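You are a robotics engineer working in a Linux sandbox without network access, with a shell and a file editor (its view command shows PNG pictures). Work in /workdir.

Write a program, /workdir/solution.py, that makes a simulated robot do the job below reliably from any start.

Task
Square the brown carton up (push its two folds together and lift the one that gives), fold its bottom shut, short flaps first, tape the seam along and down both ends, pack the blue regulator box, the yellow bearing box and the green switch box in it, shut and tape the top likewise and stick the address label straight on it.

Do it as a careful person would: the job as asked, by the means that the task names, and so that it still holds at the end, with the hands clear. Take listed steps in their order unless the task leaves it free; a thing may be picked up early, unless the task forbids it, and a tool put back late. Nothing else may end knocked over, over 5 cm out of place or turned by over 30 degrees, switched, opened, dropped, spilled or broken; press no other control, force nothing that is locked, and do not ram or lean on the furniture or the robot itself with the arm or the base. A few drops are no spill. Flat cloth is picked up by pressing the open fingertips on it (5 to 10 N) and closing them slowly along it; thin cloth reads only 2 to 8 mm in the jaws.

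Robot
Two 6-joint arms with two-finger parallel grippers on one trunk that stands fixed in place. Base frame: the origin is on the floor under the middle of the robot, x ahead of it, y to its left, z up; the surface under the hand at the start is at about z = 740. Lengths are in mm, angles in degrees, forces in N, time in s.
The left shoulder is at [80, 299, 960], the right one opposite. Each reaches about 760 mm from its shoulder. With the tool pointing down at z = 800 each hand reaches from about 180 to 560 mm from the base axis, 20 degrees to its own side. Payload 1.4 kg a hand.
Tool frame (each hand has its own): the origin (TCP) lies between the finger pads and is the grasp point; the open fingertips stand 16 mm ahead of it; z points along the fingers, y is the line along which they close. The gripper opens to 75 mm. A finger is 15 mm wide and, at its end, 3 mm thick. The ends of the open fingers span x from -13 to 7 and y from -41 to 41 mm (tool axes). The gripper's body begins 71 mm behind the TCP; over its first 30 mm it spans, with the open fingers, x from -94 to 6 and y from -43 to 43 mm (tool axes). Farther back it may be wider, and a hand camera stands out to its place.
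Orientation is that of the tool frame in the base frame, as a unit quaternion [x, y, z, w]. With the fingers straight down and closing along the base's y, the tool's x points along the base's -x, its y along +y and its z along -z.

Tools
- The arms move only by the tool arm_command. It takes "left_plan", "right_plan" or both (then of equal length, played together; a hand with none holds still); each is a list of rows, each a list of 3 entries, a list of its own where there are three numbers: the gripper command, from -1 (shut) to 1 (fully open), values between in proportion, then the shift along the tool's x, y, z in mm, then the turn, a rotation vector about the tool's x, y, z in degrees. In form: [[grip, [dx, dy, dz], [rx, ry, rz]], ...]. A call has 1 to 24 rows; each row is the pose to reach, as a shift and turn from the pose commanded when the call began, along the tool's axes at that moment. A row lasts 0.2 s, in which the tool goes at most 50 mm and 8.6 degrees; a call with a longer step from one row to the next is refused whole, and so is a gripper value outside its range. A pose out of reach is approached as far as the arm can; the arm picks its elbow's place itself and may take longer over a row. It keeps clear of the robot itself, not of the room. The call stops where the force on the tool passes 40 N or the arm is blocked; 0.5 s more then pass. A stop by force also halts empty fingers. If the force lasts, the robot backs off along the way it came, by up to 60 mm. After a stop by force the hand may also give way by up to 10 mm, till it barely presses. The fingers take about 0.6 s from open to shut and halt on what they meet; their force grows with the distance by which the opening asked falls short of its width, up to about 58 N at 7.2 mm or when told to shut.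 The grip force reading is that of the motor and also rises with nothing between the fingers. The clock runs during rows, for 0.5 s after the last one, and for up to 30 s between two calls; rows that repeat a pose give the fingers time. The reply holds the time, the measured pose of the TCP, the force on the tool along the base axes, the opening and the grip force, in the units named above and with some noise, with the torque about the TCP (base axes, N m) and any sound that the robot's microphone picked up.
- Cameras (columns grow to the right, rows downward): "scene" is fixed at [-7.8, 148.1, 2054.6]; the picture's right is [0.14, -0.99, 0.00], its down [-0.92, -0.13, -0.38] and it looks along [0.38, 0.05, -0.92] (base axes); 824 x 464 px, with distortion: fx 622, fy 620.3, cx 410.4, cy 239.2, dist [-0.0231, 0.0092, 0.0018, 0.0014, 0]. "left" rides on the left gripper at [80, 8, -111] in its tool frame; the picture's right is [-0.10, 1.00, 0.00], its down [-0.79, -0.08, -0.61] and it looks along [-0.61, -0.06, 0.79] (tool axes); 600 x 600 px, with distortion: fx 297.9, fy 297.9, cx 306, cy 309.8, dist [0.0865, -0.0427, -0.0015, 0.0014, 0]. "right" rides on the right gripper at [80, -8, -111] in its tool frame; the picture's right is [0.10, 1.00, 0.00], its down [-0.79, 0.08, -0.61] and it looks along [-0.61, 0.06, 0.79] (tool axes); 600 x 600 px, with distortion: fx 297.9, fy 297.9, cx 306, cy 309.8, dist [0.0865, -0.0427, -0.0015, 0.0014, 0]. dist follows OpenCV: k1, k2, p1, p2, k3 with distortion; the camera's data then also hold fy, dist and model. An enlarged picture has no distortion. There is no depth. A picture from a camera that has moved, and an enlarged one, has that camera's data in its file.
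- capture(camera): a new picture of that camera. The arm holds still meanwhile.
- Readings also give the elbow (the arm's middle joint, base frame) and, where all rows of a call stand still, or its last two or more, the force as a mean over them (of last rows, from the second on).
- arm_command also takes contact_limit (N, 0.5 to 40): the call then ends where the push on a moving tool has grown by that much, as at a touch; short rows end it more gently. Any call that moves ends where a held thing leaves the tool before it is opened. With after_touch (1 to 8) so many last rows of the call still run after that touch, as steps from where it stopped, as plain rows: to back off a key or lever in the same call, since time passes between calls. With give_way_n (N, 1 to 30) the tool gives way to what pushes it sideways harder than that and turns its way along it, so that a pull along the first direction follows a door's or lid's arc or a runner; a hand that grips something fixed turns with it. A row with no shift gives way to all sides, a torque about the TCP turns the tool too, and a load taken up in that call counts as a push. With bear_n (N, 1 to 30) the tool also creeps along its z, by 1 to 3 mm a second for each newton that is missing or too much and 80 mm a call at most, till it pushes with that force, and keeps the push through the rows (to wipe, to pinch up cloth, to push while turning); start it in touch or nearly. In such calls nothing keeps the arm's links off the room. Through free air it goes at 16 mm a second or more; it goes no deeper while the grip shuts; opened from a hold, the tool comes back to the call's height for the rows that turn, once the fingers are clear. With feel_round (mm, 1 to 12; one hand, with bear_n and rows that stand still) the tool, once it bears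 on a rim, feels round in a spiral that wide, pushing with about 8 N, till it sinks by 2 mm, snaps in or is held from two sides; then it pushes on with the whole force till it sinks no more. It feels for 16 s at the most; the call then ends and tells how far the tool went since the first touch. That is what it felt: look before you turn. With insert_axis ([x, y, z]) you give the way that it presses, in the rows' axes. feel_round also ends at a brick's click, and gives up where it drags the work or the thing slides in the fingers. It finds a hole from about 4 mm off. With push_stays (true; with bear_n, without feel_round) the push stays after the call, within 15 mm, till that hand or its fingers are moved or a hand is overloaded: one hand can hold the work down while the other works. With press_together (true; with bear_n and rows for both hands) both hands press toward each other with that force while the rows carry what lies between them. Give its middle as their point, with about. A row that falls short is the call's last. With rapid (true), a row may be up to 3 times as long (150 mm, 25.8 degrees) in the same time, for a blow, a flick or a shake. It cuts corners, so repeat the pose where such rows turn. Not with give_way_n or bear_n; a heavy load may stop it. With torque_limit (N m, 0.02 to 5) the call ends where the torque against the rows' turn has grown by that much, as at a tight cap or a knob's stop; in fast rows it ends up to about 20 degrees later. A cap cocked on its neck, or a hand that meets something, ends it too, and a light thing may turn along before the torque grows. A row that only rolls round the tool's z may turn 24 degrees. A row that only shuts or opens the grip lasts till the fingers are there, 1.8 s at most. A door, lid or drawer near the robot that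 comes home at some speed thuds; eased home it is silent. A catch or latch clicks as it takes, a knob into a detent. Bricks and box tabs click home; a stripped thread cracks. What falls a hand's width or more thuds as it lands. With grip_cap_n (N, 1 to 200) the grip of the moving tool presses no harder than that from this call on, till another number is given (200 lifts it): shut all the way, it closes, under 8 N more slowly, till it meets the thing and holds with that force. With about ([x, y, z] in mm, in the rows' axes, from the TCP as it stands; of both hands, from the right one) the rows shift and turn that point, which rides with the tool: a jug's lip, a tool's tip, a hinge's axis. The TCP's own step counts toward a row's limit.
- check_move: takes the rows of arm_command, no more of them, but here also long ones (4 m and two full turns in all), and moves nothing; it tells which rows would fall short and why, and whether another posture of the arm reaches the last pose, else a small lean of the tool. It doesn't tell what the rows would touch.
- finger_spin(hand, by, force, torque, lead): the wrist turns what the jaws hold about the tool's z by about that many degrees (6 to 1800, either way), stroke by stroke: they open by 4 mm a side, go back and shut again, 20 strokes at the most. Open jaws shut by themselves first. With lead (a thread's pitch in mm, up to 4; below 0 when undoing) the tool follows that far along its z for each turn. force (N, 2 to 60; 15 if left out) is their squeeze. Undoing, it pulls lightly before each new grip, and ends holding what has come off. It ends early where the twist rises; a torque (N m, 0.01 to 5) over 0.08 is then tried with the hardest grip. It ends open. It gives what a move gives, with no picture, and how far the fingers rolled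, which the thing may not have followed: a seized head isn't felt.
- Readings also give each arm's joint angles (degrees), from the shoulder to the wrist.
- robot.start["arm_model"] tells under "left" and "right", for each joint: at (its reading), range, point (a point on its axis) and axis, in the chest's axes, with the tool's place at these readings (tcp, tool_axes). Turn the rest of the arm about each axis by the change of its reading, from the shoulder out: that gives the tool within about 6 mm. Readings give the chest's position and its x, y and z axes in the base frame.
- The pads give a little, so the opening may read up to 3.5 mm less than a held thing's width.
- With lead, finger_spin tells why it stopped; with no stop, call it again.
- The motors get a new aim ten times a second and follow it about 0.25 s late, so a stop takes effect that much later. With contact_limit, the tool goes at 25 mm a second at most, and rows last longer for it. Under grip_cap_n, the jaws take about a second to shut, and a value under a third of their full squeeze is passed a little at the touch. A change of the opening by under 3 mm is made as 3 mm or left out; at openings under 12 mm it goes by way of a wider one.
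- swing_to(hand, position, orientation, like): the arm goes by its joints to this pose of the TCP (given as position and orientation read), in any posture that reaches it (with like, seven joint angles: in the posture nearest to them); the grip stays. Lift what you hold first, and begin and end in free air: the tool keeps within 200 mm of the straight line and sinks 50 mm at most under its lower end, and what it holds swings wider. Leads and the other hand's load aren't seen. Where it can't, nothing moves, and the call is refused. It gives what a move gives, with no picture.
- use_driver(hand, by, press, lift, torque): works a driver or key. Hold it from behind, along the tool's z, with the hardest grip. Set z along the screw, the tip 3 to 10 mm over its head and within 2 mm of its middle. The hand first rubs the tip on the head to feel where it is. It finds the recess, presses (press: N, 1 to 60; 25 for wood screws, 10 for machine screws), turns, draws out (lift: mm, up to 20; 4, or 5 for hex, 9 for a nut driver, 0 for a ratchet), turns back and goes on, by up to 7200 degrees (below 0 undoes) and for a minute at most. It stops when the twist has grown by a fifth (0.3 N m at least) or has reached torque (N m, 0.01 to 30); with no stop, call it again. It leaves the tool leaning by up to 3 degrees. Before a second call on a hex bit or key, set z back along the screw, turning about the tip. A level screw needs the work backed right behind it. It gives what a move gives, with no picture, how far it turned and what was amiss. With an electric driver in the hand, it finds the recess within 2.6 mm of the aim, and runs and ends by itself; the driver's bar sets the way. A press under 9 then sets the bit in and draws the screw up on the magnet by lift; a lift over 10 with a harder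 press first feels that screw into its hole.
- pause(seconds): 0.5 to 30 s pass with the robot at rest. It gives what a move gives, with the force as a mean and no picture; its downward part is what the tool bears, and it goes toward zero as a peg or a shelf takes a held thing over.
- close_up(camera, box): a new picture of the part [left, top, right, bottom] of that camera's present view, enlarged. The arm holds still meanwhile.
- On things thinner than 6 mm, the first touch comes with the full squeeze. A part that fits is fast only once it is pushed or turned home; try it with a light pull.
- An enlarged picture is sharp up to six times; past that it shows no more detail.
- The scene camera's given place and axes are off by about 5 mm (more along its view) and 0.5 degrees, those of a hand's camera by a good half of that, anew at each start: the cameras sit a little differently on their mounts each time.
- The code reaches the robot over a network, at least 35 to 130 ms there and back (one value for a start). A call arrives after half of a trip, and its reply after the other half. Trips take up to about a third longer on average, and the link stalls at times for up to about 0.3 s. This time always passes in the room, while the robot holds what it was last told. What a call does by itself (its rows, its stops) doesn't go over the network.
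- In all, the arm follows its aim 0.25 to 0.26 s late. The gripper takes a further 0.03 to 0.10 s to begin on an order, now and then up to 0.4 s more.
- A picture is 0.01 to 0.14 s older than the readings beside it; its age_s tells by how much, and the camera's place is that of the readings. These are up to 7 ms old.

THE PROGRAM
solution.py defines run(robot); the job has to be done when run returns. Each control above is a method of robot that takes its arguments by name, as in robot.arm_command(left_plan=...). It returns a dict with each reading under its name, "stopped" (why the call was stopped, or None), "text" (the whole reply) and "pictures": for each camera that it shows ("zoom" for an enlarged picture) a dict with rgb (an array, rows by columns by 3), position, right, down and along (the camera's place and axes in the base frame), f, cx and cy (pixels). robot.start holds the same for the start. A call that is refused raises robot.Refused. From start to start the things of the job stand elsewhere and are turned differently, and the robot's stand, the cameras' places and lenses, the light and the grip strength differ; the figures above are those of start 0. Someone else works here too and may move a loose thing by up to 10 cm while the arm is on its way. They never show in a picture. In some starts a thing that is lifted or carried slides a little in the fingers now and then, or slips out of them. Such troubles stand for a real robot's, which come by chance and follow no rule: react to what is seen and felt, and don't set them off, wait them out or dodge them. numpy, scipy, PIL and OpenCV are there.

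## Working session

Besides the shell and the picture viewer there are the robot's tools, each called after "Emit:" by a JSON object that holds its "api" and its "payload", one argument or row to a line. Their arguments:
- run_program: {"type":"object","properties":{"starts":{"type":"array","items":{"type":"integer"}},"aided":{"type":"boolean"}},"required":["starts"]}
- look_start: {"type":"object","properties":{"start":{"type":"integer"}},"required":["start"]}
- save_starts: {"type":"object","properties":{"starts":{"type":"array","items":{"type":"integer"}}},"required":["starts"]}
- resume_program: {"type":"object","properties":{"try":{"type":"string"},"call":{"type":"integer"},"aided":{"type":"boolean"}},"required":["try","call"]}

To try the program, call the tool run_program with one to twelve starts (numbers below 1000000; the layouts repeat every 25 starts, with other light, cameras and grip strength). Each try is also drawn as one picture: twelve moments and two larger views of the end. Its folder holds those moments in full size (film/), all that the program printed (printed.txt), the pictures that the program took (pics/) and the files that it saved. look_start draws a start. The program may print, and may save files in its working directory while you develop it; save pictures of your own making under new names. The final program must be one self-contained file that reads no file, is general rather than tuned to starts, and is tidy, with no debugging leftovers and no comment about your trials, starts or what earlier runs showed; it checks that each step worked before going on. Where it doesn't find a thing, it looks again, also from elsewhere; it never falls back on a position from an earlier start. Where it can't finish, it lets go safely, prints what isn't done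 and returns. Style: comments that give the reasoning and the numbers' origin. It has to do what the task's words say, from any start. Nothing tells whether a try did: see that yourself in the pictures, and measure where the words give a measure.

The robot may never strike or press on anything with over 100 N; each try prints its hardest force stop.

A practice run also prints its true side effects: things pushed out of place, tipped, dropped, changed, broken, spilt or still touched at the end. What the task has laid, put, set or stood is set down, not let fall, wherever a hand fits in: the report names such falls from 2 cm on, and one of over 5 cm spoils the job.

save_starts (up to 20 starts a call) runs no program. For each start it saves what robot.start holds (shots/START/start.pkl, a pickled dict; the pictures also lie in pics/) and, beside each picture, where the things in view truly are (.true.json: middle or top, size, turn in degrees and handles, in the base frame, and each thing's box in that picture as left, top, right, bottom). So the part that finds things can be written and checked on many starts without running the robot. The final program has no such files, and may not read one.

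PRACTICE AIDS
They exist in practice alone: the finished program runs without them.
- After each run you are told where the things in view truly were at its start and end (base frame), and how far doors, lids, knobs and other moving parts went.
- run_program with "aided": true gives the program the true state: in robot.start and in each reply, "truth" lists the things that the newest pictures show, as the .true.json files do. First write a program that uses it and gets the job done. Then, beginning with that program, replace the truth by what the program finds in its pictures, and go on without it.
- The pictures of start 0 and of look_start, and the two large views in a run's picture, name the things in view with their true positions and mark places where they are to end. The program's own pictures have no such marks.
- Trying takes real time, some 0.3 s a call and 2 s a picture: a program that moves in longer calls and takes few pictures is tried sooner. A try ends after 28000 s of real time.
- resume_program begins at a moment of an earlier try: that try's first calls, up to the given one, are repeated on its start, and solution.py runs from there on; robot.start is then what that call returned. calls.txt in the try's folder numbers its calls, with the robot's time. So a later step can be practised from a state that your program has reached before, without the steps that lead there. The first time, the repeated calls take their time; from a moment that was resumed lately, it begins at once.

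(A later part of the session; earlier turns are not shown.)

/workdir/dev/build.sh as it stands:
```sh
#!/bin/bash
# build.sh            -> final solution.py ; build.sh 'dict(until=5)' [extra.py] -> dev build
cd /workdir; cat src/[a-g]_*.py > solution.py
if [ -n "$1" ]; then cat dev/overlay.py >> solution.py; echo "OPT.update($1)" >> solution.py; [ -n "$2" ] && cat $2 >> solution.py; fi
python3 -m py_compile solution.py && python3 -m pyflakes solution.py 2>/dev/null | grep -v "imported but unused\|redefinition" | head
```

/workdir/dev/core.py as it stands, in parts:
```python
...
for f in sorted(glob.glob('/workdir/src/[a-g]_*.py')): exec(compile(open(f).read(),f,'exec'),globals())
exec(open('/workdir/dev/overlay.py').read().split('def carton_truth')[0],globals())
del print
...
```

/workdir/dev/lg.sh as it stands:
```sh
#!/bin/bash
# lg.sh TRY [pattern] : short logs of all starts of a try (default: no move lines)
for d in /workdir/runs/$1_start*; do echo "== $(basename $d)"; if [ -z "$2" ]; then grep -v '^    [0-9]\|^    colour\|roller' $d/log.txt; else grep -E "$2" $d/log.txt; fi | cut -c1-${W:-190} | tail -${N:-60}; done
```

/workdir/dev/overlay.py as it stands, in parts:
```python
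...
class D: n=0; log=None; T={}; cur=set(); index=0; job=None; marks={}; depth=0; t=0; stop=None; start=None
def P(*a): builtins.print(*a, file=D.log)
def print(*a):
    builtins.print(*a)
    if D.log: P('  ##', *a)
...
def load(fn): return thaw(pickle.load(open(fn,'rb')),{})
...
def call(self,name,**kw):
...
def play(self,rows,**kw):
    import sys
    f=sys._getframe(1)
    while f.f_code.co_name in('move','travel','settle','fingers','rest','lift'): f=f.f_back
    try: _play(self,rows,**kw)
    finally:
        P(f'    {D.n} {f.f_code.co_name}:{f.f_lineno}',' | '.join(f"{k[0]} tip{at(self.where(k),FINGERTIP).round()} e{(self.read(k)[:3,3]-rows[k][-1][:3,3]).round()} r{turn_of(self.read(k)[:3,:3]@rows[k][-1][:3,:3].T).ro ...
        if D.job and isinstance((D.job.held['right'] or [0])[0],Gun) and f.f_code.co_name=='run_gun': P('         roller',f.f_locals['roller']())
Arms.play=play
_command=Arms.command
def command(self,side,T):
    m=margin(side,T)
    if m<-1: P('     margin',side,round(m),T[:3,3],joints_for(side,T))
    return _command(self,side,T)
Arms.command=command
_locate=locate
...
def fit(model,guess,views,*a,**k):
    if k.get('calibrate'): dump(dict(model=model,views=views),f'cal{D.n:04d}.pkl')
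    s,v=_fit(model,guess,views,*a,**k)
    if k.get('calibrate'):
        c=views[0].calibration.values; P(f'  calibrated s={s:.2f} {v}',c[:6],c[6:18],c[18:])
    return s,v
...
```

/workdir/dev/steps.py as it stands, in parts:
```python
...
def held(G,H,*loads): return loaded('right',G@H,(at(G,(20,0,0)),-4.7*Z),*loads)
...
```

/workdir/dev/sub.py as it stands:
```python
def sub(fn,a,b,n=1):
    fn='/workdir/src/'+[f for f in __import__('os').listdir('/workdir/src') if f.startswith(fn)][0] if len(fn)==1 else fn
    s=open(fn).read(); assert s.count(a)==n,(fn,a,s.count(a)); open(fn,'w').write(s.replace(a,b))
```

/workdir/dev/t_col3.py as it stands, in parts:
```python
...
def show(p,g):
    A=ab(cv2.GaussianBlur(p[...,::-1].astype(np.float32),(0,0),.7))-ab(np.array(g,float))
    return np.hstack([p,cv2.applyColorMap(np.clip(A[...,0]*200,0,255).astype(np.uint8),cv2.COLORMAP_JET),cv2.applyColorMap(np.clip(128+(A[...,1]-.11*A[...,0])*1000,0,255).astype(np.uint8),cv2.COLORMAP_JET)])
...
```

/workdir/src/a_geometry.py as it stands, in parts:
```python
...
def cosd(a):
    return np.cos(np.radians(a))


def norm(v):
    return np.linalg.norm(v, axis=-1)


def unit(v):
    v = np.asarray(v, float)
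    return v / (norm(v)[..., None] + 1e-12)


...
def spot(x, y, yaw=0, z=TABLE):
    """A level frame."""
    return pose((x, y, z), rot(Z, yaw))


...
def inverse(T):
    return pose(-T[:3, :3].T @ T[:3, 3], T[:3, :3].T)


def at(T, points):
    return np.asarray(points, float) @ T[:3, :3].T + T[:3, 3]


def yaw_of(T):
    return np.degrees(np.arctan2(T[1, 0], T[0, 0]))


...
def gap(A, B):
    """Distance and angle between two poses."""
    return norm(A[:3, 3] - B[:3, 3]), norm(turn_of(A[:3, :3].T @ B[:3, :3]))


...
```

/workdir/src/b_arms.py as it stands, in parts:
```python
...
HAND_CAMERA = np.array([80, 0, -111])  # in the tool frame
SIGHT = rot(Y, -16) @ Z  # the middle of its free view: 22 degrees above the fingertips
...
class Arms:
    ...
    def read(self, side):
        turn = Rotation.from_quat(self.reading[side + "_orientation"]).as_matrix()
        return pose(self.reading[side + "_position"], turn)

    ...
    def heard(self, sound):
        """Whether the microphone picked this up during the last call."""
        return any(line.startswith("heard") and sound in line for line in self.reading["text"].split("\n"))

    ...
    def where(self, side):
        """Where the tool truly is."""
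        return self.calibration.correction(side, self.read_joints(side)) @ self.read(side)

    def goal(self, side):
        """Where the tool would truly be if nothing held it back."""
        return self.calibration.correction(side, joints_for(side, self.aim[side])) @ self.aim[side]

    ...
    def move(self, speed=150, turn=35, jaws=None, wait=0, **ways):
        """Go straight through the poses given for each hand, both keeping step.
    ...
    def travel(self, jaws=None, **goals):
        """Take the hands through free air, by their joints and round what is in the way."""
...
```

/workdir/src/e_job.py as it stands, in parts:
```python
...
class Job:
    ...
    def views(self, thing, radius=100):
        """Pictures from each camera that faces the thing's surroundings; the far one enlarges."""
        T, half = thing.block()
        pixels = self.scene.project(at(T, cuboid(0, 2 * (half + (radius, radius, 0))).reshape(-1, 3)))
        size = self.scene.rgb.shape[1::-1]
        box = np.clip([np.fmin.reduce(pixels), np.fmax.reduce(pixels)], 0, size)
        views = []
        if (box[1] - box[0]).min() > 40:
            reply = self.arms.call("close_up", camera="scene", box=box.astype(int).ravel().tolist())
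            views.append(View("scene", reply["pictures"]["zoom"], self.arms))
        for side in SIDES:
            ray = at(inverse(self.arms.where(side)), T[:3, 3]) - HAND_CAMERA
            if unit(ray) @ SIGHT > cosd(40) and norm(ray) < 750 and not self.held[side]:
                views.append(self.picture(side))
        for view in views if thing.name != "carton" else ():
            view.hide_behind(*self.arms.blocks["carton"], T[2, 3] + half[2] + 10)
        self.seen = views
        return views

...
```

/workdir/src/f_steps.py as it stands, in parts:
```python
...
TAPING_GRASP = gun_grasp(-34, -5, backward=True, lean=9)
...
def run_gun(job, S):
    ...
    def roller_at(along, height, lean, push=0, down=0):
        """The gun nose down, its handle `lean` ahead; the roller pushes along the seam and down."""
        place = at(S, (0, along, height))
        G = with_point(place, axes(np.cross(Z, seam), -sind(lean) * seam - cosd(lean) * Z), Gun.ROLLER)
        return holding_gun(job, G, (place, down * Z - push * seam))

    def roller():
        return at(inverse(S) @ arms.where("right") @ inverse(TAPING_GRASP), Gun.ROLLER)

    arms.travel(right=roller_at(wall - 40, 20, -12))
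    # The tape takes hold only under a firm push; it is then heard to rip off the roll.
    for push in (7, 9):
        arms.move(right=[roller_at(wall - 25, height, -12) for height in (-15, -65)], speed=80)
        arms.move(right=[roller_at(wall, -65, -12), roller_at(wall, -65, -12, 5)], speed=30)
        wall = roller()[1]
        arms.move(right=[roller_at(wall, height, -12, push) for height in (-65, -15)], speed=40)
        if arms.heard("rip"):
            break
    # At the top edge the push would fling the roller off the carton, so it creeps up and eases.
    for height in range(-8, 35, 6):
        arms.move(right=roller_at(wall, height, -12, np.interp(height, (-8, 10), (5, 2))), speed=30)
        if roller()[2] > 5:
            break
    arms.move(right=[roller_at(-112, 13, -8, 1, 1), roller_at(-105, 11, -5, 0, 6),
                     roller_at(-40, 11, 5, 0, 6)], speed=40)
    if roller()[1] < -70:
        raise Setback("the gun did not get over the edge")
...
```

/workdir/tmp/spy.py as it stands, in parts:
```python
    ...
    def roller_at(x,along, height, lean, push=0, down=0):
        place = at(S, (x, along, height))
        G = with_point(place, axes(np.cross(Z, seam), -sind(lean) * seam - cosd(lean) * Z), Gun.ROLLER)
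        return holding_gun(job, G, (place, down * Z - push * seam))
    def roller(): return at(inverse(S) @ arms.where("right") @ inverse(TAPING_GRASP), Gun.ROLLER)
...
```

```bash
cd /workdir && grep -E '^X|read|see|Error' runs/076_start13/log.txt | cut -c1-200
```

```text
  see 296 Gun#0 sr s=0.84 [ 428.  -467.5  -89.8] (0.5s) TRUE [445.0, -464.0, 769.0] yaw-89 tilt0
  see 300 Carton#0 slr s=0.91 [423.8 -59.6  15.8  89.7  90.2  90.   90.   90. ] (1.2s) TRUE mid[433.5 -54.5 876. ] front[350.0, -79.0, 876.0] tilt90 yaw-73 in[433.0, -54.0, 921.0] 17 bbf=90 fbf=90 lbf
  see 304 Carton#0 slr s=0.79 [425.  -61.   15.7  90.2  90.   89.9  90.   90. ] (0.8s) TRUE mid[433.5 -54.5 876. ] front[350.0, -79.0, 876.0] tilt90 yaw-73 in[433.0, -54.0, 921.0] 17 bbf=90 fbf=90 lbf
  see 313 Gun#0 slr s=0.79 [ 428.8 -468.1  -89.6] (0.7s) TRUE [445.0, -464.0, 769.0] yaw-89 tilt0
X -9 False
   read [ -10.8 -129.6  -20.6] true centre [ -15.8 -215.8  107. ] handle [ -13.5 -218.6  202. ] yaw 3.9999999999999964 read centre [  -9.4 -210.   106.3]
X -6 True
   read [  -6.4 -129.9  -19.3] true centre [ -11.7 -216.   108. ] handle [ -11.6 -219.2  203. ] yaw 1.9999999999999964 read centre [  -6.  -210.2  107.7]
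```

```bash
cd /workdir
cat src/b_arms.py
```

```text
# ---------------------------------------------------------------------------- kinematics
# From robot.start["arm_model"]: a base turn, three parallel joints, a wrist yaw and a roll.
# The readings' third entry is no joint and is left out.

UPPER_ARM, FOREARM, WRIST_LINK = 264.0, 252.2, 74.0
ELBOW_CROOK = 13.76  # the forearm's bend: the arm is straight at this elbow reading
WRIST_TO_TCP = np.array([44.3, 0, 166.0])
LOWEST = np.array([-148, -88, ELBOW_CROOK + 8, -88, 2, -118])
HIGHEST = np.array([173, 118, 175, 88, 178, 118])
# N m per radian, from how far the joints trail under the tape gun's weight.
STIFFNESS = np.array([80, 80, 80, 10, 10, 10.0])

FINGERTIP = (-3, 0, 16)  # the middle of the fingers' ends, in the tool frame
FINGER_BACK = (7, 0, 16)  # the end of their straight side; the other side slopes away


def arm_base(side):
    return np.array([60.0, 300 * SIGN[side], 960])


def links(side, q):
    """The tool's pose, and the places of shoulder, elbow and the two wrist joints."""
    s = -SIGN[side]
    heading = rot(Z, s * q[0])
    pitch = q[1] + q[2] + q[3]
    points = [arm_base(side) + 20 * heading[:, 0]]
    for length, a in ((UPPER_ARM, q[1]), (FOREARM, q[1] + q[2] - ELBOW_CROOK), (WRIST_LINK, pitch)):
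        points.append(points[-1] + length * (sind(a) * heading[:, 0] + cosd(a) * Z))
    R = heading @ rot(Y, pitch) @ rot(X, s * (q[4] - 90)) @ rot(Z, s * q[5])
    return pose(points[-1] + R @ WRIST_TO_TCP, R), np.array(points)


def tool_at(side, q):
    return links(side, q)[0]


def joints_for(side, T):
    """The elbow-up joint angles for a pose. Out of reach, the elbow comes out past straight."""
    s = -SIGN[side]
    wrist = at(T, -WRIST_TO_TCP) - arm_base(side)
    heading = np.degrees(np.arctan2(wrist[1], wrist[0]))
    R = rot(Z, -heading) @ T[:3, :3]
    pitch = wrap(np.degrees(np.arctan2(R[0, 2], R[2, 2])) - 150) + 150
    yaw = -np.degrees(np.arcsin(np.clip(R[1, 2], -1, 1)))
    rest = (rot(Y, pitch) @ rot(X, yaw)).T @ R
    roll = np.degrees(np.arctan2(rest[1, 0], rest[0, 0]))
    out = norm(wrist[:2]) - 20 - WRIST_LINK * sind(pitch)
    up = wrist[2] - WRIST_LINK * cosd(pitch)
    span = np.hypot(out, up)
    bend = np.arccos(np.clip((span ** 2 - UPPER_ARM ** 2 - FOREARM ** 2)
                             / (2 * UPPER_ARM * FOREARM), -1, 1))
    shoulder = np.degrees(np.arctan2(out, up)
                          - np.arctan2(FOREARM * np.sin(bend), UPPER_ARM + FOREARM * np.cos(bend)))
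    elbow = np.degrees(bend) + ELBOW_CROOK
    too_far = max(0, span - UPPER_ARM - FOREARM)
    return np.array([s * heading, shoulder, elbow - too_far / 4, pitch - shoulder - elbow,
                     90 + s * yaw, s * roll])


def margin(side, T):
    """Degrees left to the nearest joint's end at this pose; below 0 it is out of reach."""
    q = joints_for(side, T)
    return min((q - LOWEST).min(), (HIGHEST - q).min())


def with_point(place, R, point=FINGERTIP):
    """The pose of this orientation that brings a point of the tool to a place."""
    return pose(np.asarray(place, float) - R @ point, R)


def bearing(side, T, *loads):
    """The command that leaves the soft arm at T under outer loads, each (place, force)."""
    q = joints_for(side, T)
    here = tool_at(side, q)
    torque = np.zeros(6)
    for i, step in enumerate(np.eye(6) * 0.01):
        moved = tool_at(side, q + step) @ inverse(here)
        work = sum((at(moved, place) - place) @ force for place, force in loads)
        torque[i] = work / 1000 / np.radians(0.01)
    return tool_at(side, q - np.degrees(torque / STIFFNESS)) @ inverse(here) @ T


def pressing(side, T, force, point=FINGERTIP):
    """The command with which a point of the tool, held up at T, pushes with this force."""
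    return bearing(side, T, (at(T, point), -np.asarray(force, float)))


def leaned(side, T, point=FINGERTIP):
    """T tipped outward about a point of the tool, as little as it takes to come within reach."""
    outward = unit((T[:3, 3] - arm_base(side)) * (1, 1, 0))
    for lean in range(0, 61, 3):
        tipped = with_point(at(T, point), rot(np.cross(outward, Z), lean) @ T[:3, :3], point)
        if margin(side, tipped) > 5:
            return tipped
    return T


def hand_balls(opening):
    """Balls (x, y, z, radius) that cover the gripper, in the tool frame."""
    half = opening / 2
    return np.array([ball for s in (1, -1) for ball in (
        (-3, s * (half + 2), 7, 12), (-9, s * (half + 5), -15, 19), (-22, s * (half + 8), -43, 30),
        (-18, s * 28, -80, 30), (-68, s * 25, -78, 30))] + [(-44, 0, -118, 36)])


CAMERA_BALLS = np.array([(80, 0, -125, 22), (50, 0, -135, 13), (20, 0, -140, 15)])


def moved_balls(T, balls):
    return np.c_[at(T, balls[:, :3]), balls[:, 3]]


def arm_balls(side, q):
    """Balls that cover an arm from the shoulder to the wrist."""
    shoulder, elbow, pitch_joint, yaw_joint = links(side, q)[1]
    centres = np.vstack([np.linspace(shoulder, elbow, 5), np.linspace(elbow, pitch_joint, 6)[1:],
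                         yaw_joint])
    return np.c_[centres, [55] * 5 + [45] * 4 + [50, 48]]


def clearance(balls, blocks, others):
    """The least room between balls and the table, blocks (pose, half sizes) and other balls."""
    room = [balls[:, 2] - TABLE, (norm(balls[:, None, :3] - others[:, :3]) - others[:, 3]).min(1)]
    for T, half in blocks:
        beyond = np.abs(at(inverse(T), balls[:, :3])) - half
        room.append(norm(np.maximum(beyond, 0)) + np.minimum(beyond.max(1), 0))
    return (np.min(room, axis=0) - balls[:, 3]).min()


# ---------------------------------------------------------------------------- moving the arms

def other(side):
    return SIDES[side == "left"]


def both(make):
    """A pose or a list of poses for each hand, as the arguments of a move."""
    return {side: make(side) for side in SIDES}


HAND_CAMERA = np.array([80, 0, -111])  # in the tool frame
SIGHT = rot(Y, -16) @ Z  # the middle of its free view: 22 degrees above the fingertips


def looking(eye, target, roll=0):
    """The tool's pose with its camera at `eye`; at roll 0 the fingers are beyond the target."""
    R = axes(np.subtract(target, eye), -Z) @ rot(Z, roll) @ rot(Y, 16)
    return with_point(eye, R, HAND_CAMERA)


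def viewpoint(side, target, swing=0):
    """A pose in reach from which the hand's camera looks down on a place."""
    back = rot(Z, swing) @ unit((arm_base(side) - target) * (1, 1, 0))
    poses = [looking(target + back * distance + 290 * Z, target, roll)
             for distance in range(100, 400, 40) for roll in (0, 30, -30)]
    return next((T for T in poses if margin(side, T) > 8), REST[side])


# Beside the work, out of the scene camera's way and with the whole carton in the hands' view.
REST = both(lambda side: looking((230, 390 * SIGN[side], 1050), (425, 0, 850), 15 * SIGN[side]))


class Arms:
    """Moves the hands to true poses, keeping count of what the robot was last told."""

    ROW = 0.2  # s a row lasts

    def __init__(self, robot, calibration):
        self.robot, self.calibration = robot, calibration
        self.reading = robot.start
        self.aim = both(self.read)  # commands are relative to the last one, so it has to be known
        self.adrift = set(SIDES)  # hands whose aim is known only to within the joints' friction
        self.jaws = both(self.opening)
        self.carried = both(lambda side: np.zeros((0, 4)))  # balls round a held thing
        self.blocks = {}  # what stands in the way, by name
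        self.moves = 0  # tells whether anything may have changed since a look

    def call(self, name, **arguments):
        try:
            reply = getattr(self.robot, name)(**arguments)
        except self.robot.Refused as refusal:
            raise Setback(f"the robot refused: {refusal}")
        if "left_position" in reply:
            self.reading = reply
        return reply

    def read(self, side):
        turn = Rotation.from_quat(self.reading[side + "_orientation"]).as_matrix()
        return pose(self.reading[side + "_position"], turn)

    def read_joints(self, side):
        return np.delete(self.reading[side + "_joint angles"], 2)

    def opening(self, side):
        return self.reading[side + "_opening"]

    def heard(self, sound):
        """Whether the microphone picked this up during the last call."""
        return any(line.startswith("heard") and sound in line for line in self.reading["text"].split("\n"))

    def true_joints(self, side):
        return self.read_joints(side) + self.calibration.offsets(side)

    def where(self, side):
        """Where the tool truly is."""
        return self.calibration.correction(side, self.read_joints(side)) @ self.read(side)

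    def goal(self, side):
        """Where the tool would truly be if nothing held it back."""
        return self.calibration.correction(side, joints_for(side, self.aim[side])) @ self.aim[side]

    def command(self, side, T):
        """What the robot has to be told for a true pose; cut back to the joints' ranges."""
        q = joints_for(side, T) - self.calibration.offsets(side)
        return tool_at(side, np.clip(q, LOWEST + 0.5, HIGHEST - 0.5))

    def balls(self, side, q):
        on_tool = np.vstack([hand_balls(self.jaws[side]), CAMERA_BALLS, self.carried[side]])
        return np.vstack([moved_balls(tool_at(side, q), on_tool), arm_balls(side, q)])

    def move(self, speed=150, turn=35, jaws=None, wait=0, **ways):
        """Go straight through the poses given for each hand, both keeping step.

        `jaws` gives openings by hand, `wait` the seconds to stay at the end. A stop is a Setback.
        """
        ways = {side: [self.command(side, T) for T in np.reshape(way, (-1, 4, 4))]
                for side, way in ways.items()}
        rows = {side: [self.aim[side]] for side in ways}
        for i in range(max(map(len, ways.values()))):
            legs = {side: (rows[side][-1], way[min(i, len(way) - 1)]) for side, way in ways.items()}
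            seconds = max(max(np.divide(gap(*leg), (speed, turn))) for leg in legs.values())
            count = int(seconds / self.ROW) + 1
            for side, leg in legs.items():
                rows[side] += [blend(*leg, (k + 1) / count) for k in range(count)]
        self.jaws.update(jaws or {})
        self.play({side: path[1:] + path[-1:] * round(wait / self.ROW)
                   for side, path in rows.items()})

    def play(self, rows, **options):
        """Send commands row by row, in calls of the 24 rows that the robot takes at most."""
        for first in range(0, max(map(len, rows.values())), 24):
            plans = {}
            for side, path in rows.items():
                steps = [inverse(self.aim[side]) @ T for T in path[first:first + 24]]
                grip = float(np.clip(self.jaws[side] / 37.5 - 1, -1, 1))
                plans[side + "_plan"] = [[grip, T[:3, 3].round(2).tolist(),
                                          turn_of(T[:3, :3]).round(3).tolist()] for T in steps]
            reply = self.call("arm_command", **plans, **options)
            self.moves += 1
            fell_short = "out of reach" in reply["text"]
            for side, path in rows.items():
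                # After a stop the robot takes the measured pose as its command.
                self.aim[side] = self.read(side) if reply["stopped"] else path[first:first + 24][-1]
            if reply["stopped"] or fell_short:
                self.adrift |= set(rows)
            if reply["stopped"]:
                raise Setback(f"the arm stopped: {reply['stopped']}")

    def fingers(self, side, opening, force=None):
        """Set the jaws and give them the second they take; returns the opening reached."""
        self.jaws[side] = opening
        self.play({side: [self.aim[side]] * 5}, **({"grip_cap_n": force} if force else {}))
        return self.opening(side)

    def settle(self, side, T, **options):
        """Go to T and make up for what friction left of the way (8 mm with a level hand)."""
        self.move(**{side: T}, **options)
        short = T[:3, 3] - self.where(side)[:3, 3]
        if norm(short) > 2:
            self.move(**{side: pose(short) @ T}, **options)

    def route(self, side, T, others):
        """Joint angles on a short way to T that keeps 20 mm clear, or comes nearest to that."""
        def detours(end):
            return [], [raised(end, 70)], [pose((-30, 60 * SIGN[side], 130)) @ end]

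        start = self.goal(side)
        blocks = list(self.blocks.values())
        least, best = np.inf, None
        for vias in itertools.product(detours(start), ([], [REST[side]]), detours(T)):
            stops = [start, *(leaned(side, V) for V in sum(vias, [])), T]
            stops = np.clip([joints_for(side, stop) for stop in stops], LOWEST, HIGHEST)
            way = [q for a, b in zip(stops, stops[1:])
                   for q in np.linspace(a, b, int(np.abs(b - a).max() / 4) + 2)[1:]]
            cost = 30 * len(way)
            for q in way:
                if cost < least:
                    cost += max(20 - clearance(self.balls(side, q), blocks, others), 0) ** 2
            if cost < least:
                least, best = cost, way
        return best

    def travel(self, jaws=None, **goals):
        """Take the hands through free air, by their joints and round what is in the way."""
        self.jaws.update(jaws or {})
        ways = {}
        for side, T in goals.items():
            mate = other(side)
            there = joints_for(mate, goals[mate]) if mate in goals else self.true_joints(mate)
            ways[side] = [tool_at(side, q) for q in self.route(side, T, self.balls(mate, there))]
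        self.move(speed=230, turn=42, **ways)
        for side in self.adrift & set(goals):
            # swing_to is the one absolute command, so it makes the aim known again.
            aim = self.aim[side]
            self.call("swing_to", hand=side, position=aim[:3, 3].tolist(),
                      orientation=Rotation.from_matrix(aim[:3, :3]).as_quat().tolist(),
                      like=list(self.reading[side + "_joint angles"]))
            self.adrift.remove(side)

    def rest(self, *sides):
        sides = [side for side in sides or SIDES
                 if side in self.adrift or max(gap(self.goal(side), REST[side])) > 15]
        if sides:
            self.travel(**{side: REST[side] for side in sides})
```

```bash
cd /workdir && cat dev/again.py dev/sub.py dev/core.py; python3 - <<'EOF'
exec(open('dev/sub.py').read())
sub('e','''            ray = at(inverse(self.arms.where(side)), T[:3, 3]) - HAND_CAMERA
            if unit(ray) @ SIGHT > cosd(40) and norm(ray) < 750 and not self.held[side]:
''','''            hand = self.arms.where(side)
            ray = at(inverse(hand), T[:3, 3]) - HAND_CAMERA
            # Under a load the wrist bends by degrees that the readings do not show.
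            free = not self.held[side] and gap(hand, self.arms.goal(side))[0] < 25
            if free and unit(ray) @ SIGHT > cosd(40) and norm(ray) < 750:
''')
sub('f','''        place = at(S, (0, along, height))
        G = with''','''        place = at(S, (across, along, height))
        G = with''')
sub('f','''    arms.travel(right=roller_at(wall - 40, 20, -12))
    # The tape takes hold only under a firm push; it is then heard to rip off the roll.
    for push in (7, 9):
        arms.move(right=[roller_at(wall - 25, height, -12) for height in (-15, -65)], speed=80)
        arms.move(right=[roller_at(wall, -65, -12), roller_at(wall, -65, -12, 5)], speed=30)
        wall = roller()[1]
        arms.move(right=[roller_at(wall, height, -12, push) for height in (-65, -15)], speed=40)
        if arms.heard("rip"):
            break
''','''    across = 5  # the gun's weight bends the wrist, which brings the roller so much nearer
    arms.travel(right=roller_at(wall - 40, 20, -12))
    # The tape takes hold only within 15 mm of the seam; it is then heard to rip off the roll.
    for across in (5, 17, -7):
        arms.move(right=[roller_at(wall - 25, height, -12) for height in (-15, -65)], speed=80)
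        arms.move(right=[roller_at(wall, -65, -12), roller_at(wall, -65, -12, 5)], speed=30)
        wall = roller()[1]
        arms.move(right=[roller_at(wall, height, -12, 6.5) for height in (-65, -15)], speed=40)
        if arms.heard("rip"):
            break
''')
s=open('dev/overlay.py').read()
s=s.replace("""P('         roller',f.f_locals['roller']())
""","""P('         roller',f.f_locals['roller']()); (abs(f.f_locals['roller']()[2]+20)<5 and f.f_locals['roller']()[1]<-100 and 'height' not in f.f_locals or abs(f.f_locals['roller']()[1]-100)<12) and spy_gun(self,f.f_locals['S'])
""")
s=s.replace("Arms.play=play\n","""Arms.play=play
def spy_gun(arms,S):
    keep=arms.reading; r=arms.call('capture',camera='scene'); arms.reading=keep; T={t['name']:t for t in r.get('truth') or []}
    if 'red tape gun' in T and ('brown carton inside' in D.T):
        g,c=T['red tape gun'],T.get('brown carton inside') or D.T['brown carton inside']; K=spot(*c['top'][:2],(c['yaw']+180)%180-90,S[2,3])
        P('         roller GUN true',at(inverse(K),np.array(g['centre'])),'yaw',round(g['yaw']-90-yaw_of(K)),'read',at(inverse(S),(arms.where("right") @ inverse(TAPING_GRASP))[:3,3]),'' if 'brown carton inside' in T else 'old')
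""")
open('dev/overlay.py','w').write(s)
EOF
cat > tmp/t.py <<'EOF'
exec(open('dev/core.py').read())
for f in ['073_start1/v0278','073_start1/v0374','073_start16/v0264','073_start16/v0360','073_start13/v0264','074_start13/v0312','074_start13/v0478']:
    d=load(f'runs/{f}.pkl'); m=d['models'][0]; g=m.values.copy()
    print(f,g[:3],[(round(s,2),v[:3]) for s,v in [fit(m,g,[w for w in d['views'] if w.camera in c]) for c in (('scene','right'),('right',),('scene',))]])
EOF
dev/build.sh 'dict(strict=1)'; python3 tmp/t.py
```

```text
# again.py [-s] run/vNNNN ... : redo locate with the present code, draw
import sys,time
exec(open('/workdir/dev/core.py').read())
ims=[]; args=[a for a in sys.argv[1:] if a[0]!='-']
for f in args:
    f=f if f.endswith('.pkl') else f+'.pkl'; f=f if f.startswith(('runs','/')) else '/workdir/runs/'+f
    d=load(f); t=time.process_time()
    ms=[]
    for m in d['models']:
        if isinstance(m,Carton): m=Carton(m.values,m.lying,m.other_end,m.taped)
        elif isinstance(m,Gun): v=m.values; m=Gun(); m.values=v
        elif isinstance(m,Box): v,h=m.values,m.height; m=Box(m.name,m.size); m.values,m.height=v,h
        elif isinstance(m,Label): m=Label(m.values,m.height)
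        else: m=FlatCarton(m.values)
        ms.append(m)
    s,v,m=locate(ms,d['views'],d['radius'],d['turn'])
    print(f[-22:],type(m).__name__,ms.index(m),round(s,2),v,f'{time.process_time()-t:.1f}s')
    row=[]
    for w in d['views']:
        im=w.rgb[...,::-1].copy()
        if '-c' in sys.argv: c=w.map(m.colour)[...,0]; im=(im*(.45+.55*np.nan_to_num(c))[...,None]).astype(np.uint8)
        im=draw(w,m,v,im=im)
        if '-s' in sys.argv: im=shade(w,m.colour,im)
        row.append(im[:380] if w.camera!='scene' and '-f' not in sys.argv else im)
    ims.append(strip(row,300))
W=max(i.shape[1] for i in ims); cv2.imwrite('/workdir/tmp/m.png',np.vstack([np.pad(i,((0,0),(0,W-i.shape[1]),(0,0))) for i in ims]))
def sub(fn,a,b,n=1):
    fn='/workdir/src/'+[f for f in __import__('os').listdir('/workdir/src') if f.startswith(fn)][0] if len(fn)==1 else fn
    s=open(fn).read(); assert s.count(a)==n,(fn,a,s.count(a)); open(fn,'w').write(s.replace(a,b))
import glob
for f in sorted(glob.glob('/workdir/src/[a-g]_*.py')): exec(compile(open(f).read(),f,'exec'),globals())
exec(open('/workdir/dev/overlay.py').read().split('def carton_truth')[0],globals())
del print
class Fake:
    class Refused(Exception): pass
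    def __init__(s,r): s.start=r
def shade(view,colour,im):
    m=view.map(colour)[...,0]; im[np.isnan(m)]=im[np.isnan(m)]*.6+np.array([70,0,0]); return im
def sheet(ims,cols,w,fn='/workdir/tmp/m.png'):
    T=[cv2.resize(i,(w,int(i.shape[0]*w/i.shape[1])),interpolation=cv2.INTER_AREA) for i in ims]; R=[]
    for j in range(0,len(T),cols):
        row=T[j:j+cols]; h=max(len(t) for t in row); row=np.hstack([np.pad(t,((0,h-len(t)),(0,0),(0,0))) for t in row]); R.append(np.pad(row,((0,0),(0,cols*w-row.shape[1]),(0,0))))
    cv2.imwrite(fn,np.vstack(R))
073_start1/v0278 [424.8 -51.2  16.2] [(np.float64(0.93), array([424.1, -51.5,  16.2])), (np.float64(0.93), array([424. , -51. ,  14.9])), (np.float64(0.88), array([424.4, -52.5,  16.5]))]
073_start1/v0374 [426.  -51.7  16.8] [(np.float64(0.91), array([425.4, -51.5,  16.8])), (np.float64(0.93), array([425.5, -50.8,  15.6])), (np.float64(0.85), array([425.5, -53.3,  17. ]))]
073_start16/v0264 [424.  -50.2  15.7] [(np.float64(0.87), array([423.7, -50.2,  16. ])), (np.float64(0.87), array([422.9, -48. ,  15.6])), (np.float64(0.9), array([424.5, -52.8,  16.1]))]
073_start16/v0360 [422.9 -50.4  17.4] [(np.float64(0.79), array([422.3, -50.2,  17.7])), (np.float64(0.83), array([421.4, -47.6,  16.9])), (np.float64(0.89), array([423.2, -53.6,  17.9]))]
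073_start13/v0264 [424.4 -50.   15.1] [(np.float64(0.86), array([424.2, -49.9,  14.8])), (np.float64(0.91), array([425.3, -51.3,  14.1])), (np.float64(0.84), array([424.1, -47.7,  15.6]))]
074_start13/v0312 [424.1 -59.4  15.9] [(np.float64(0.89), array([423.8, -58.9,  15.6])), (np.float64(0.92), array([424.6, -60.1,  14.9])), (np.float64(0.84), array([423.9, -56.5,  16.5]))]
074_start13/v0478 [427.  -62.9  16.7] [(np.float64(0.88), array([427.1, -62.5,  16.5])), (np.float64(0.92), array([427.9, -63.4,  15.7])), (np.float64(0.85), array([427. , -60.2,  17.3]))]
```

Emit:
{"api": "run_program", "payload": {
  "starts": [2,13,17,9],
  "aided": true
}}

```text
start 2: the program ran to its end; ended at 1828 s after 977 calls; force stops 0; side effects: address label is still touched; picture: runs/077_start2/film.png
truly, at the start (base frame, mm): blue regulator box middle [379.0, 483.0, 760.0], turned 42.0 degrees; brown carton inside top [472.0, 191.0, 828.0], turned -94.0 degrees; yellow bearing box middle [663.0, 393.0, 755.0], turned 93.0 degrees; green switch box middle [616.0, 486.0, 757.0], turned -111.0 degrees; address label middle [740.0, -10.0, 815.0], turned -90.0 degrees; brown carton back bottom flap middle [412.0, 25.0, 752.0], turned to 0.0 degrees (shut 90.0, open 0.0); brown carton right bottom flap middle [414.0, -10.0, 745.0], turned to -0.0 degrees (shut 90.0, open 0.0); brown carton left bottom flap middle [430.0, 229.0, 749.0], turned to 0.0 degrees (shut 90.0, open 0.0); brown carton back wall middle [506.0, 19.0, 752.0], turned to 178.0 degrees (shut 90.0, open 0.0); brown carton front bottom flap middle [423.0, 195.0, 742.0], turned to 0.0 degrees (shut 90.0, open 0.0); brown carton left wall middle [519.0, 223.0, 749.0], turned to 2.0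 degrees (shut 90.0, open 0.0); brown carton back top flap middle [599.0, 13.0, 752.0], turned to 0.0 degrees (shut 90.0, open 0.0); red tape gun middle [549.0, -196.0, 769.0], turned 10.0 degrees; brown carton left top flap middle [609.0, 217.0, 749.0], turned to 0.0 degrees (shut 90.0, open 0.0); brown carton front top flap middle [611.0, 182.0, 742.0], turned to 0.0 degrees (shut 90.0, open 0.0)
truly, at the end (base frame, mm): brown carton middle [459.0, 162.0, 792.0], turned -109.0 degrees; address label middle [367.0, 213.0, 915.0], turned -2.0 degrees; brown carton back top flap middle [336.0, 205.0, 843.0], turned to 90.4 degrees (shut 90.0, open 0.0); brown carton front top flap middle [418.0, 177.0, 843.0], turned to 90.5 degrees (shut 90.0, open 0.0); brown carton right top flap middle [351.0, 117.0, 837.0], turned to 93.1 degrees (shut 90.0, open 0.0); brown carton left top flap middle [403.0, 265.0, 837.0], turned to 93.5 degrees (shut 90.0, open 0.0); brown carton right wall middle [337.0, 76.0, 792.0], turned to 89.9 degrees (shut 90.0, open 0.0); brown carton back wall middle [295.0, 220.0, 792.0], turned to 90.1 degrees (shut 90.0, open 0.0); brown carton left wall middle [417.0, 306.0, 792.0], turned to 89.9 degrees (shut 90.0, open 0.0)
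truly, parts that move: brown carton back bottom flap turns from 90 (shut) to 0 (open) degrees: 0 at the start, -12.2 to 90.4 on the way, 90 at the end; brown carton right bottom flap turns from 90 (shut) to 0 (open) degrees: -0 at the start, -0 to 149.9 on the way, 89.7 at the end; brown carton left bottom flap turns from 90 (shut) to 0 (open) degrees: 0 at the start, 0 to 152.9 on the way, 89.7 at the end; brown carton back wall turns from 90 (shut) to 0 (open) degrees: 178 at the start, 45 to 178 on the way, 90.1 at the end; brown carton front bottom flap turns from 90 (shut) to 0 (open) degrees: 0 at the start, -1.4 to 90.4 on the way, 90 at the end; brown carton left wall turns from 90 (shut) to 0 (open) degrees: 2 at the start, 2 to 135 on the way, 89.9 at the end; brown carton back top flap turns from 90 (shut) to 0 (open) degrees: 0 at the start, -0.9 to 90.5 on the way, 90.4 at the end; brown carton left top flap turns from 90 (shut) to 0 (open) degrees: 0 at the start, -1.3 to 153.6 on the way, 93.5 at the end
stick_label: the carton has been moved

start 13: the program ran to its end; ended at 915 s after 489 calls; force stops 0; side effects: none; picture: runs/077_start13/film.png
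truly, at the start (base frame, mm): brown carton middle [454.0, 168.0, 742.0], turned -81.0 degrees; blue regulator box middle [299.0, 330.0, 760.0], turned -7.0 degrees; brown carton inside top [410.0, 161.0, 828.0], turned -81.0 degrees; yellow bearing box middle [342.0, 458.0, 755.0], turned -66.0 degrees; green switch box middle [424.0, 339.0, 757.0], turned -6.0 degrees; address label middle [725.0, -47.0, 815.0], turned -98.0 degrees; brown carton back bottom flap middle [388.0, -15.0, 752.0], turned to 0.0 degrees (shut 90.0, open 0.0); brown carton right bottom flap middle [397.0, -49.0, 745.0], turned to -0.0 degrees (shut 90.0, open 0.0); brown carton left bottom flap middle [360.0, 188.0, 749.0], turned to 0.0 degrees (shut 90.0, open 0.0); brown carton front bottom flap middle [361.0, 153.0, 742.0], turned to 0.0 degrees (shut 90.0, open 0.0); brown carton left wall middle [449.0, 203.0, 749.0], turned to 2.0 degrees (shut 90.0, open 0.0); brown carton back wall middle [481.0, 0.0, 752.0], turned to 178.0 degrees (shut 90.0, open 0.0); brown carton right wall middle [486.0, -35.0, 745.0], turned to 2.0 degrees (shut 90.0, open 0.0); brown carton left top flap middle [537.0, 217.0, 749.0], turned to 0.0 degrees (shut 90.0, open 0.0); red tape gun middle [409.0, -246.0, 769.0], turned 5.0 degrees; brown carton front top flap middle [547.0, 182.0, 742.0], turned to 0.0 degrees (shut 90.0, open 0.0)
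truly, at the end (base frame, mm): brown carton middle [320.0, 104.0, 792.0], turned 90.0 degrees; blue regulator box middle [374.0, 103.0, 766.0], turned -90.0 degrees; yellow bearing box middle [367.0, 414.0, 755.0], turned -68.0 degrees; green switch box middle [424.0, 340.0, 757.0], turned -5.0 degrees; address label middle [725.0, -47.0, 815.0], turned -98.0 degrees; brown carton right wall middle [406.0, 226.0, 792.0], turned to 90.6 degrees (shut 90.0, open 0.0); brown carton right top flap middle [406.0, 224.0, 882.0], turned to 1.5 degrees (shut 90.0, open 0.0); boxed table fan middle [455.0, 725.0, 820.0], turned -90.0 degrees; brown carton right bottom flap middle [405.0, 182.0, 746.0], turned to 90.0 degrees (shut 90.0, open 0.0); brown carton left top flap middle [407.0, -18.0, 882.0], turned to -0.4 degrees (shut 90.0, open 0.0); brown carton left wall middle [407.0, -18.0, 792.0], turned to 90.6 degrees (shut 90.0, open 0.0); brown carton front top flap middle [320.0, 104.0, 886.0], turned to 0.9 degrees (shut 90.0, open 0.0); red tape gun middle [445.0, -465.0, 769.0], turned -89.0 degrees; leaflet middle [712.0, 297.0, 873.0], turned -89.0 degrees; brown carton back wall middle [493.0, 103.0, 792.0], turned to 89.4 degrees (shut 90.0, open 0.0); brown carton back top flap middle [493.0, 103.0, 886.0], turned to 0.8 degrees (shut 90.0, open 0.0)
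truly, parts that move: brown carton back bottom flap turns from 90 (shut) to 0 (open) degrees: 0 at the start, -13.4 to 90.4 on the way, 90.2 at the end; brown carton right bottom flap turns from 90 (shut) to 0 (open) degrees: -0 at the start, -0 to 150.8 on the way, 90 at the end; brown carton left bottom flap turns from 90 (shut) to 0 (open) degrees: 0 at the start, 0 to 152.2 on the way, 90 at the end; brown carton front bottom flap turns from 90 (shut) to 0 (open) degrees: 0 at the start, -1.4 to 90.4 on the way, 90.2 at the end; brown carton left wall turns from 90 (shut) to 0 (open) degrees: 2 at the start, 2 to 135 on the way, 90.6 at the end; brown carton back wall turns from 90 (shut) to 0 (open) degrees: 178 at the start, 45 to 178 on the way, 89.4 at the end; brown carton right wall turns from 90 (shut) to 0 (open) degrees: 2 at the start, 2 to 135 on the way, 90.6 at the end; brown carton left top flap turns from 90 (shut) to 0 (open) degrees: 0 at the start, -0.4 to 3.9 on the way, -0.4 at the end
pack: the yellow bearing box has been moved

start 17: the program ran to its end; ended at 574 s after 306 calls; force stops 0; side effects: none; picture: runs/077_start17/film.png
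truly, at the start (base frame, mm): brown carton middle [459.0, 203.0, 742.0], turned -78.0 degrees; blue regulator box middle [553.0, 502.0, 760.0], turned 19.0 degrees; brown carton inside top [415.0, 193.0, 828.0], turned -78.0 degrees; yellow bearing box middle [620.0, 359.0, 755.0], turned 168.0 degrees; green switch box middle [710.0, 410.0, 757.0], turned 107.0 degrees; address label middle [754.0, -70.0, 815.0], turned -79.0 degrees; brown carton left bottom flap middle [364.0, 218.0, 749.0], turned to 0.0 degrees (shut 90.0, open 0.0); brown carton back bottom flap middle [403.0, 17.0, 752.0], turned to 0.0 degrees (shut 90.0, open 0.0); brown carton front bottom flap middle [367.0, 183.0, 742.0], turned to 0.0 degrees (shut 90.0, open 0.0); brown carton left wall middle [451.0, 237.0, 749.0], turned to 2.0 degrees (shut 90.0, open 0.0); brown carton back wall middle [495.0, 37.0, 752.0], turned to 178.0 degrees (shut 90.0, open 0.0); brown carton left top flap middle [539.0, 256.0, 749.0], turned to 0.0 degrees (shut 90.0, open 0.0); brown carton front top flap middle [551.0, 223.0, 742.0], turned to 0.0 degrees (shut 90.0, open 0.0); brown carton back top flap middle [587.0, 57.0, 752.0], turned to 0.0 degrees (shut 90.0, open 0.0)
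truly, at the end (base frame, mm): brown carton middle [341.0, -73.0, 872.0], turned -79.0 degrees; blue regulator box middle [553.0, 502.0, 760.0], turned 19.0 degrees; brown carton inside top [425.0, -57.0, 919.0], turned -79.0 degrees; yellow bearing box middle [620.0, 359.0, 755.0], turned 168.0 degrees; green switch box middle [710.0, 410.0, 757.0], turned 107.0 degrees; address label middle [754.0, -70.0, 815.0], turned -79.0 degrees; brown carton right bottom flap middle [439.0, -134.0, 920.0], turned to 91.4 degrees (shut 90.0, open 0.0); brown carton left bottom flap middle [411.0, 21.0, 920.0], turned to 90.5 degrees (shut 90.0, open 0.0); brown carton right wall middle [449.0, -176.0, 875.0], turned to 90.1 degrees (shut 90.0, open 0.0); brown carton front bottom flap middle [372.0, -67.0, 950.0], turned to 51.7 degrees (shut 90.0, open 0.0); brown carton left wall middle [404.0, 63.0, 874.0], turned to 90.1 degrees (shut 90.0, open 0.0); brown carton back bottom flap middle [476.0, -47.0, 954.0], turned to 51.0 degrees (shut 90.0, open 0.0); brown carton back wall middle [511.0, -40.0, 877.0], turned to 89.9 degrees (shut 90.0, open 0.0); brown carton right top flap middle [451.0, -176.0, 785.0], turned to 0.3 degrees (shut 90.0, open 0.0); brown carton left top flap middle [407.0, 63.0, 784.0], turned to 0.5 degrees (shut 90.0, open 0.0); brown carton front top flap middle [342.0, -73.0, 778.0], turned to -2.1 degrees (shut 90.0, open 0.0)
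truly, parts that move: brown carton left bottom flap turns from 90 (shut) to 0 (open) degrees: 0 at the start, 0 to 150.5 on the way, 90.5 at the end; brown carton back bottom flap turns from 90 (shut) to 0 (open) degrees: 0 at the start, -12.7 to 90.2 on the way, 51 at the end; brown carton front bottom flap turns from 90 (shut) to 0 (open) degrees: 0 at the start, -1.4 to 90.3 on the way, 51.7 at the end; brown carton left wall turns from 90 (shut) to 0 (open) degrees: 2 at the start, 2 to 135 on the way, 90.1 at the end; brown carton back wall turns from 90 (shut) to 0 (open) degrees: 178 at the start, 45 to 178 on the way, 89.9 at the end; brown carton left top flap turns from 90 (shut) to 0 (open) degrees: 0 at the start, 0 to 0.8 on the way, 0.5 at the end; brown carton front top flap turns from 90 (shut) to 0 (open) degrees: 0 at the start, -3.2 to 5.7 on the way, -2.1 at the end; brown carton back top flap turns from 90 (shut) to 0 (open) degrees: 0 at the start, -1.3 to 3 on the way, 1.2 at the end
UNFINISHED place

start 9: the program ran to its end; ended at 985 s after 541 calls; force stops 0; side effects: none; picture: runs/077_start9/film.png
truly, at the start (base frame, mm): brown carton middle [405.0, 175.0, 742.0], turned -90.0 degrees; blue regulator box middle [307.0, 490.0, 760.0], turned 72.0 degrees; brown carton inside top [360.0, 175.0, 828.0], turned -90.0 degrees; yellow bearing box middle [430.0, 336.0, 755.0], turned 29.0 degrees; green switch box middle [608.0, 316.0, 757.0], turned 107.0 degrees; address label middle [640.0, -60.0, 815.0], turned -90.0 degrees; brown carton back bottom flap middle [311.0, 5.0, 752.0], turned to 0.0 degrees (shut 90.0, open 0.0); brown carton left bottom flap middle [315.0, 210.0, 749.0], turned to 0.0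 degrees (shut 90.0, open 0.0); brown carton back wall middle [405.0, 5.0, 752.0], turned to 178.0 degrees (shut 90.0, open 0.0); brown carton front bottom flap middle [311.0, 175.0, 742.0], turned to 0.0 degrees (shut 90.0, open 0.0); brown carton left wall middle [405.0, 210.0, 749.0], turned to 2.0 degrees (shut 90.0, open 0.0); brown carton back top flap middle [499.0, 5.0, 752.0], turned to 0.0 degrees (shut 90.0, open 0.0); brown carton left top flap middle [495.0, 210.0, 749.0], turned to 0.0 degrees (shut 90.0, open 0.0); brown carton front top flap middle [499.0, 175.0, 742.0], turned to 0.0 degrees (shut 90.0, open 0.0); red tape gun middle [449.0, -246.0, 769.0], turned 10.0 degrees; label feeder middle [666.0, -60.0, 777.0], turned -90.0 degrees
truly, at the end (base frame, mm): brown carton middle [303.0, 99.0, 792.0], turned 89.0 degrees; blue regulator box middle [356.0, 93.0, 766.0], turned -89.0 degrees; yellow bearing box middle [352.0, 98.0, 801.0], turned -1.0 degrees; green switch box middle [351.0, 340.0, 760.0], turned 2.0 degrees; address label middle [640.0, -60.0, 815.0], turned -90.0 degrees; brown carton right wall middle [392.0, 220.0, 792.0], turned to 89.6 degrees (shut 90.0, open 0.0); brown carton right top flap middle [392.0, 219.0, 882.0], turned to 1.4 degrees (shut 90.0, open 0.0); brown carton right bottom flap middle [391.0, 177.0, 746.0], turned to 90.1 degrees (shut 90.0, open 0.0); brown carton front top flap middle [303.0, 99.0, 886.0], turned to 0.5 degrees (shut 90.0, open 0.0); brown carton back bottom flap middle [433.0, 98.0, 742.0], turned to 90.2 degrees (shut 90.0, open 0.0); brown carton back wall middle [476.0, 97.0, 792.0], turned to 90.4 degrees (shut 90.0, open 0.0); brown carton back top flap middle [476.0, 97.0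, 886.0], turned to 0.8 degrees (shut 90.0, open 0.0); brown carton left top flap middle [387.0, -25.0, 882.0], turned to -1.5 degrees (shut 90.0, open 0.0); brown carton left bottom flap middle [388.0, 19.0, 746.0], turned to 90.0 degrees (shut 90.0, open 0.0); brown carton left wall middle [387.0, -24.0, 792.0], turned to 89.6 degrees (shut 90.0, open 0.0); red tape gun middle [420.0, -472.0, 769.0], turned -90.0 degrees
truly, parts that move: brown carton back bottom flap turns from 90 (shut) to 0 (open) degrees: 0 at the start, -12.7 to 90.5 on the way, 90.2 at the end; brown carton left bottom flap turns from 90 (shut) to 0 (open) degrees: 0 at the start, 0 to 153.3 on the way, 90 at the end; brown carton back wall turns from 90 (shut) to 0 (open) degrees: 178 at the start, 45 to 178 on the way, 90.4 at the end; brown carton front bottom flap turns from 90 (shut) to 0 (open) degrees: 0 at the start, 0 to 90.5 on the way, 90.3 at the end; brown carton left wall turns from 90 (shut) to 0 (open) degrees: 2 at the start, 2 to 135 on the way, 89.6 at the end; brown carton back top flap turns from 90 (shut) to 0 (open) degrees: 0 at the start, -0.8 to 4.5 on the way, 0.8 at the end; brown carton left top flap turns from 90 (shut) to 0 (open) degrees: 0 at the start, -2.2 to 5.3 on the way, -1.5 at the end; brown carton front top flap turns from 90 (shut) to 0 (open) degrees: 0 at the start, -0.5 to 8.7 on the way, 0.5 at the end
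pack: the green switch box has been moved
```

```bash
cd /workdir; W=170 N=14 dev/lg.sh 077 'STEP|##|STOP|GUN|  tape |ALL|Error|colour board'
```

```text
== 077_start13
         roller GUN true [  1.4  62.6 157.5] yaw -173 read [  5.3  60.9 161.1] 
STEP 393 t=754 [13] tape  #2
  tape [np.True_, np.True_, np.True_]
STEP 398 t=761 [14] place [440, -10, 0] #0
STEP 409 t=780 [14] place [440, -10, 0] #1
STEP 414 t=789 [15] tumble  #0
STEP 425 t=810 [15] tumble  #1
STEP 440 t=837 [15] tumble  #2
STEP 445 t=846 [16] pack [-32, 7] #0
STEP 456 t=864 [16] place [395, 100, 0] #1
    colour board 0.0
STEP 479 t=904 [17] pack [-35, 46] #0
  ## pack: the yellow bearing box has been moved
STOPPED
== 077_start17
STEP 164 t=307 [9] fold_short_flaps  #0
STEP 174 t=338 [9] fold_short_flaps  #1
STEP 179 t=345 [10] place [440, -30, 10] #0
STEP 190 t=361 [10] place [440, -30, 10] #1
STEP 196 t=373 [11] fold_long_flap ['near'] #0
STEP 208 t=398 [11] fold_long_flap ['near'] #1
STEP 214 t=408 [12] fold_long_flap ['far'] #0
STEP 225 t=434 [12] fold_long_flap ['far'] #1
STEP 230 t=443 [13] tape  #0
STEP 241 t=460 [13] place [425, -50, 17] #1
STEP 257 t=488 [13] place [425, -50, 17] #2
STEP 273 t=515 [13] place [425, -50, 17] #3
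STEP 289 t=543 [13] place [425, -50, 17] #4
  ## UNFINISHED place
== 077_start2
STEP 875 t=1647 [23] tape  #2
  tape [np.False_, np.True_, np.True_]
STEP 880 t=1654 [23] move_gun  #0
         roller GUN true [  11.1 -209.9  106. ] yaw 10 read [   6.  -212.5  109.1] old
         roller GUN true [-11.2  71.4 157. ] yaw -175 read [  5.8  61.2 161.3] old
STEP 928 t=1743 [23] tape  #3
  tape [np.True_, np.True_, np.True_]
STEP 933 t=1749 [24] place [405, 190, 0] #0
STEP 944 t=1770 [24] place [405, 190, 0] #1
STEP 950 t=1780 [25] peel_label  #0
STEP 966 t=1806 [25] peel_label  #1
STEP 971 t=1818 [26] stick_label  #0
  ## stick_label: the carton has been moved
STOPPED
== 077_start9
STEP 407 t=757 [14] place [440, -10, 0] #0
STEP 418 t=776 [14] place [440, -10, 0] #1
STEP 423 t=784 [15] tumble  #0
STEP 434 t=805 [15] tumble  #1
STEP 449 t=831 [15] tumble  #2
STEP 454 t=840 [16] pack [-32, 7] #0
STEP 464 t=856 [16] place [395, 100, 0] #1
    colour board 0.0
STEP 490 t=902 [17] pack [-35, 46] #0
    colour board 0.03
STEP 511 t=932 [18] pack [35, 5] #0
STEP 530 t=971 [18] pack [35, 5] #1
  ## pack: the green switch box has been moved
STOPPED
```

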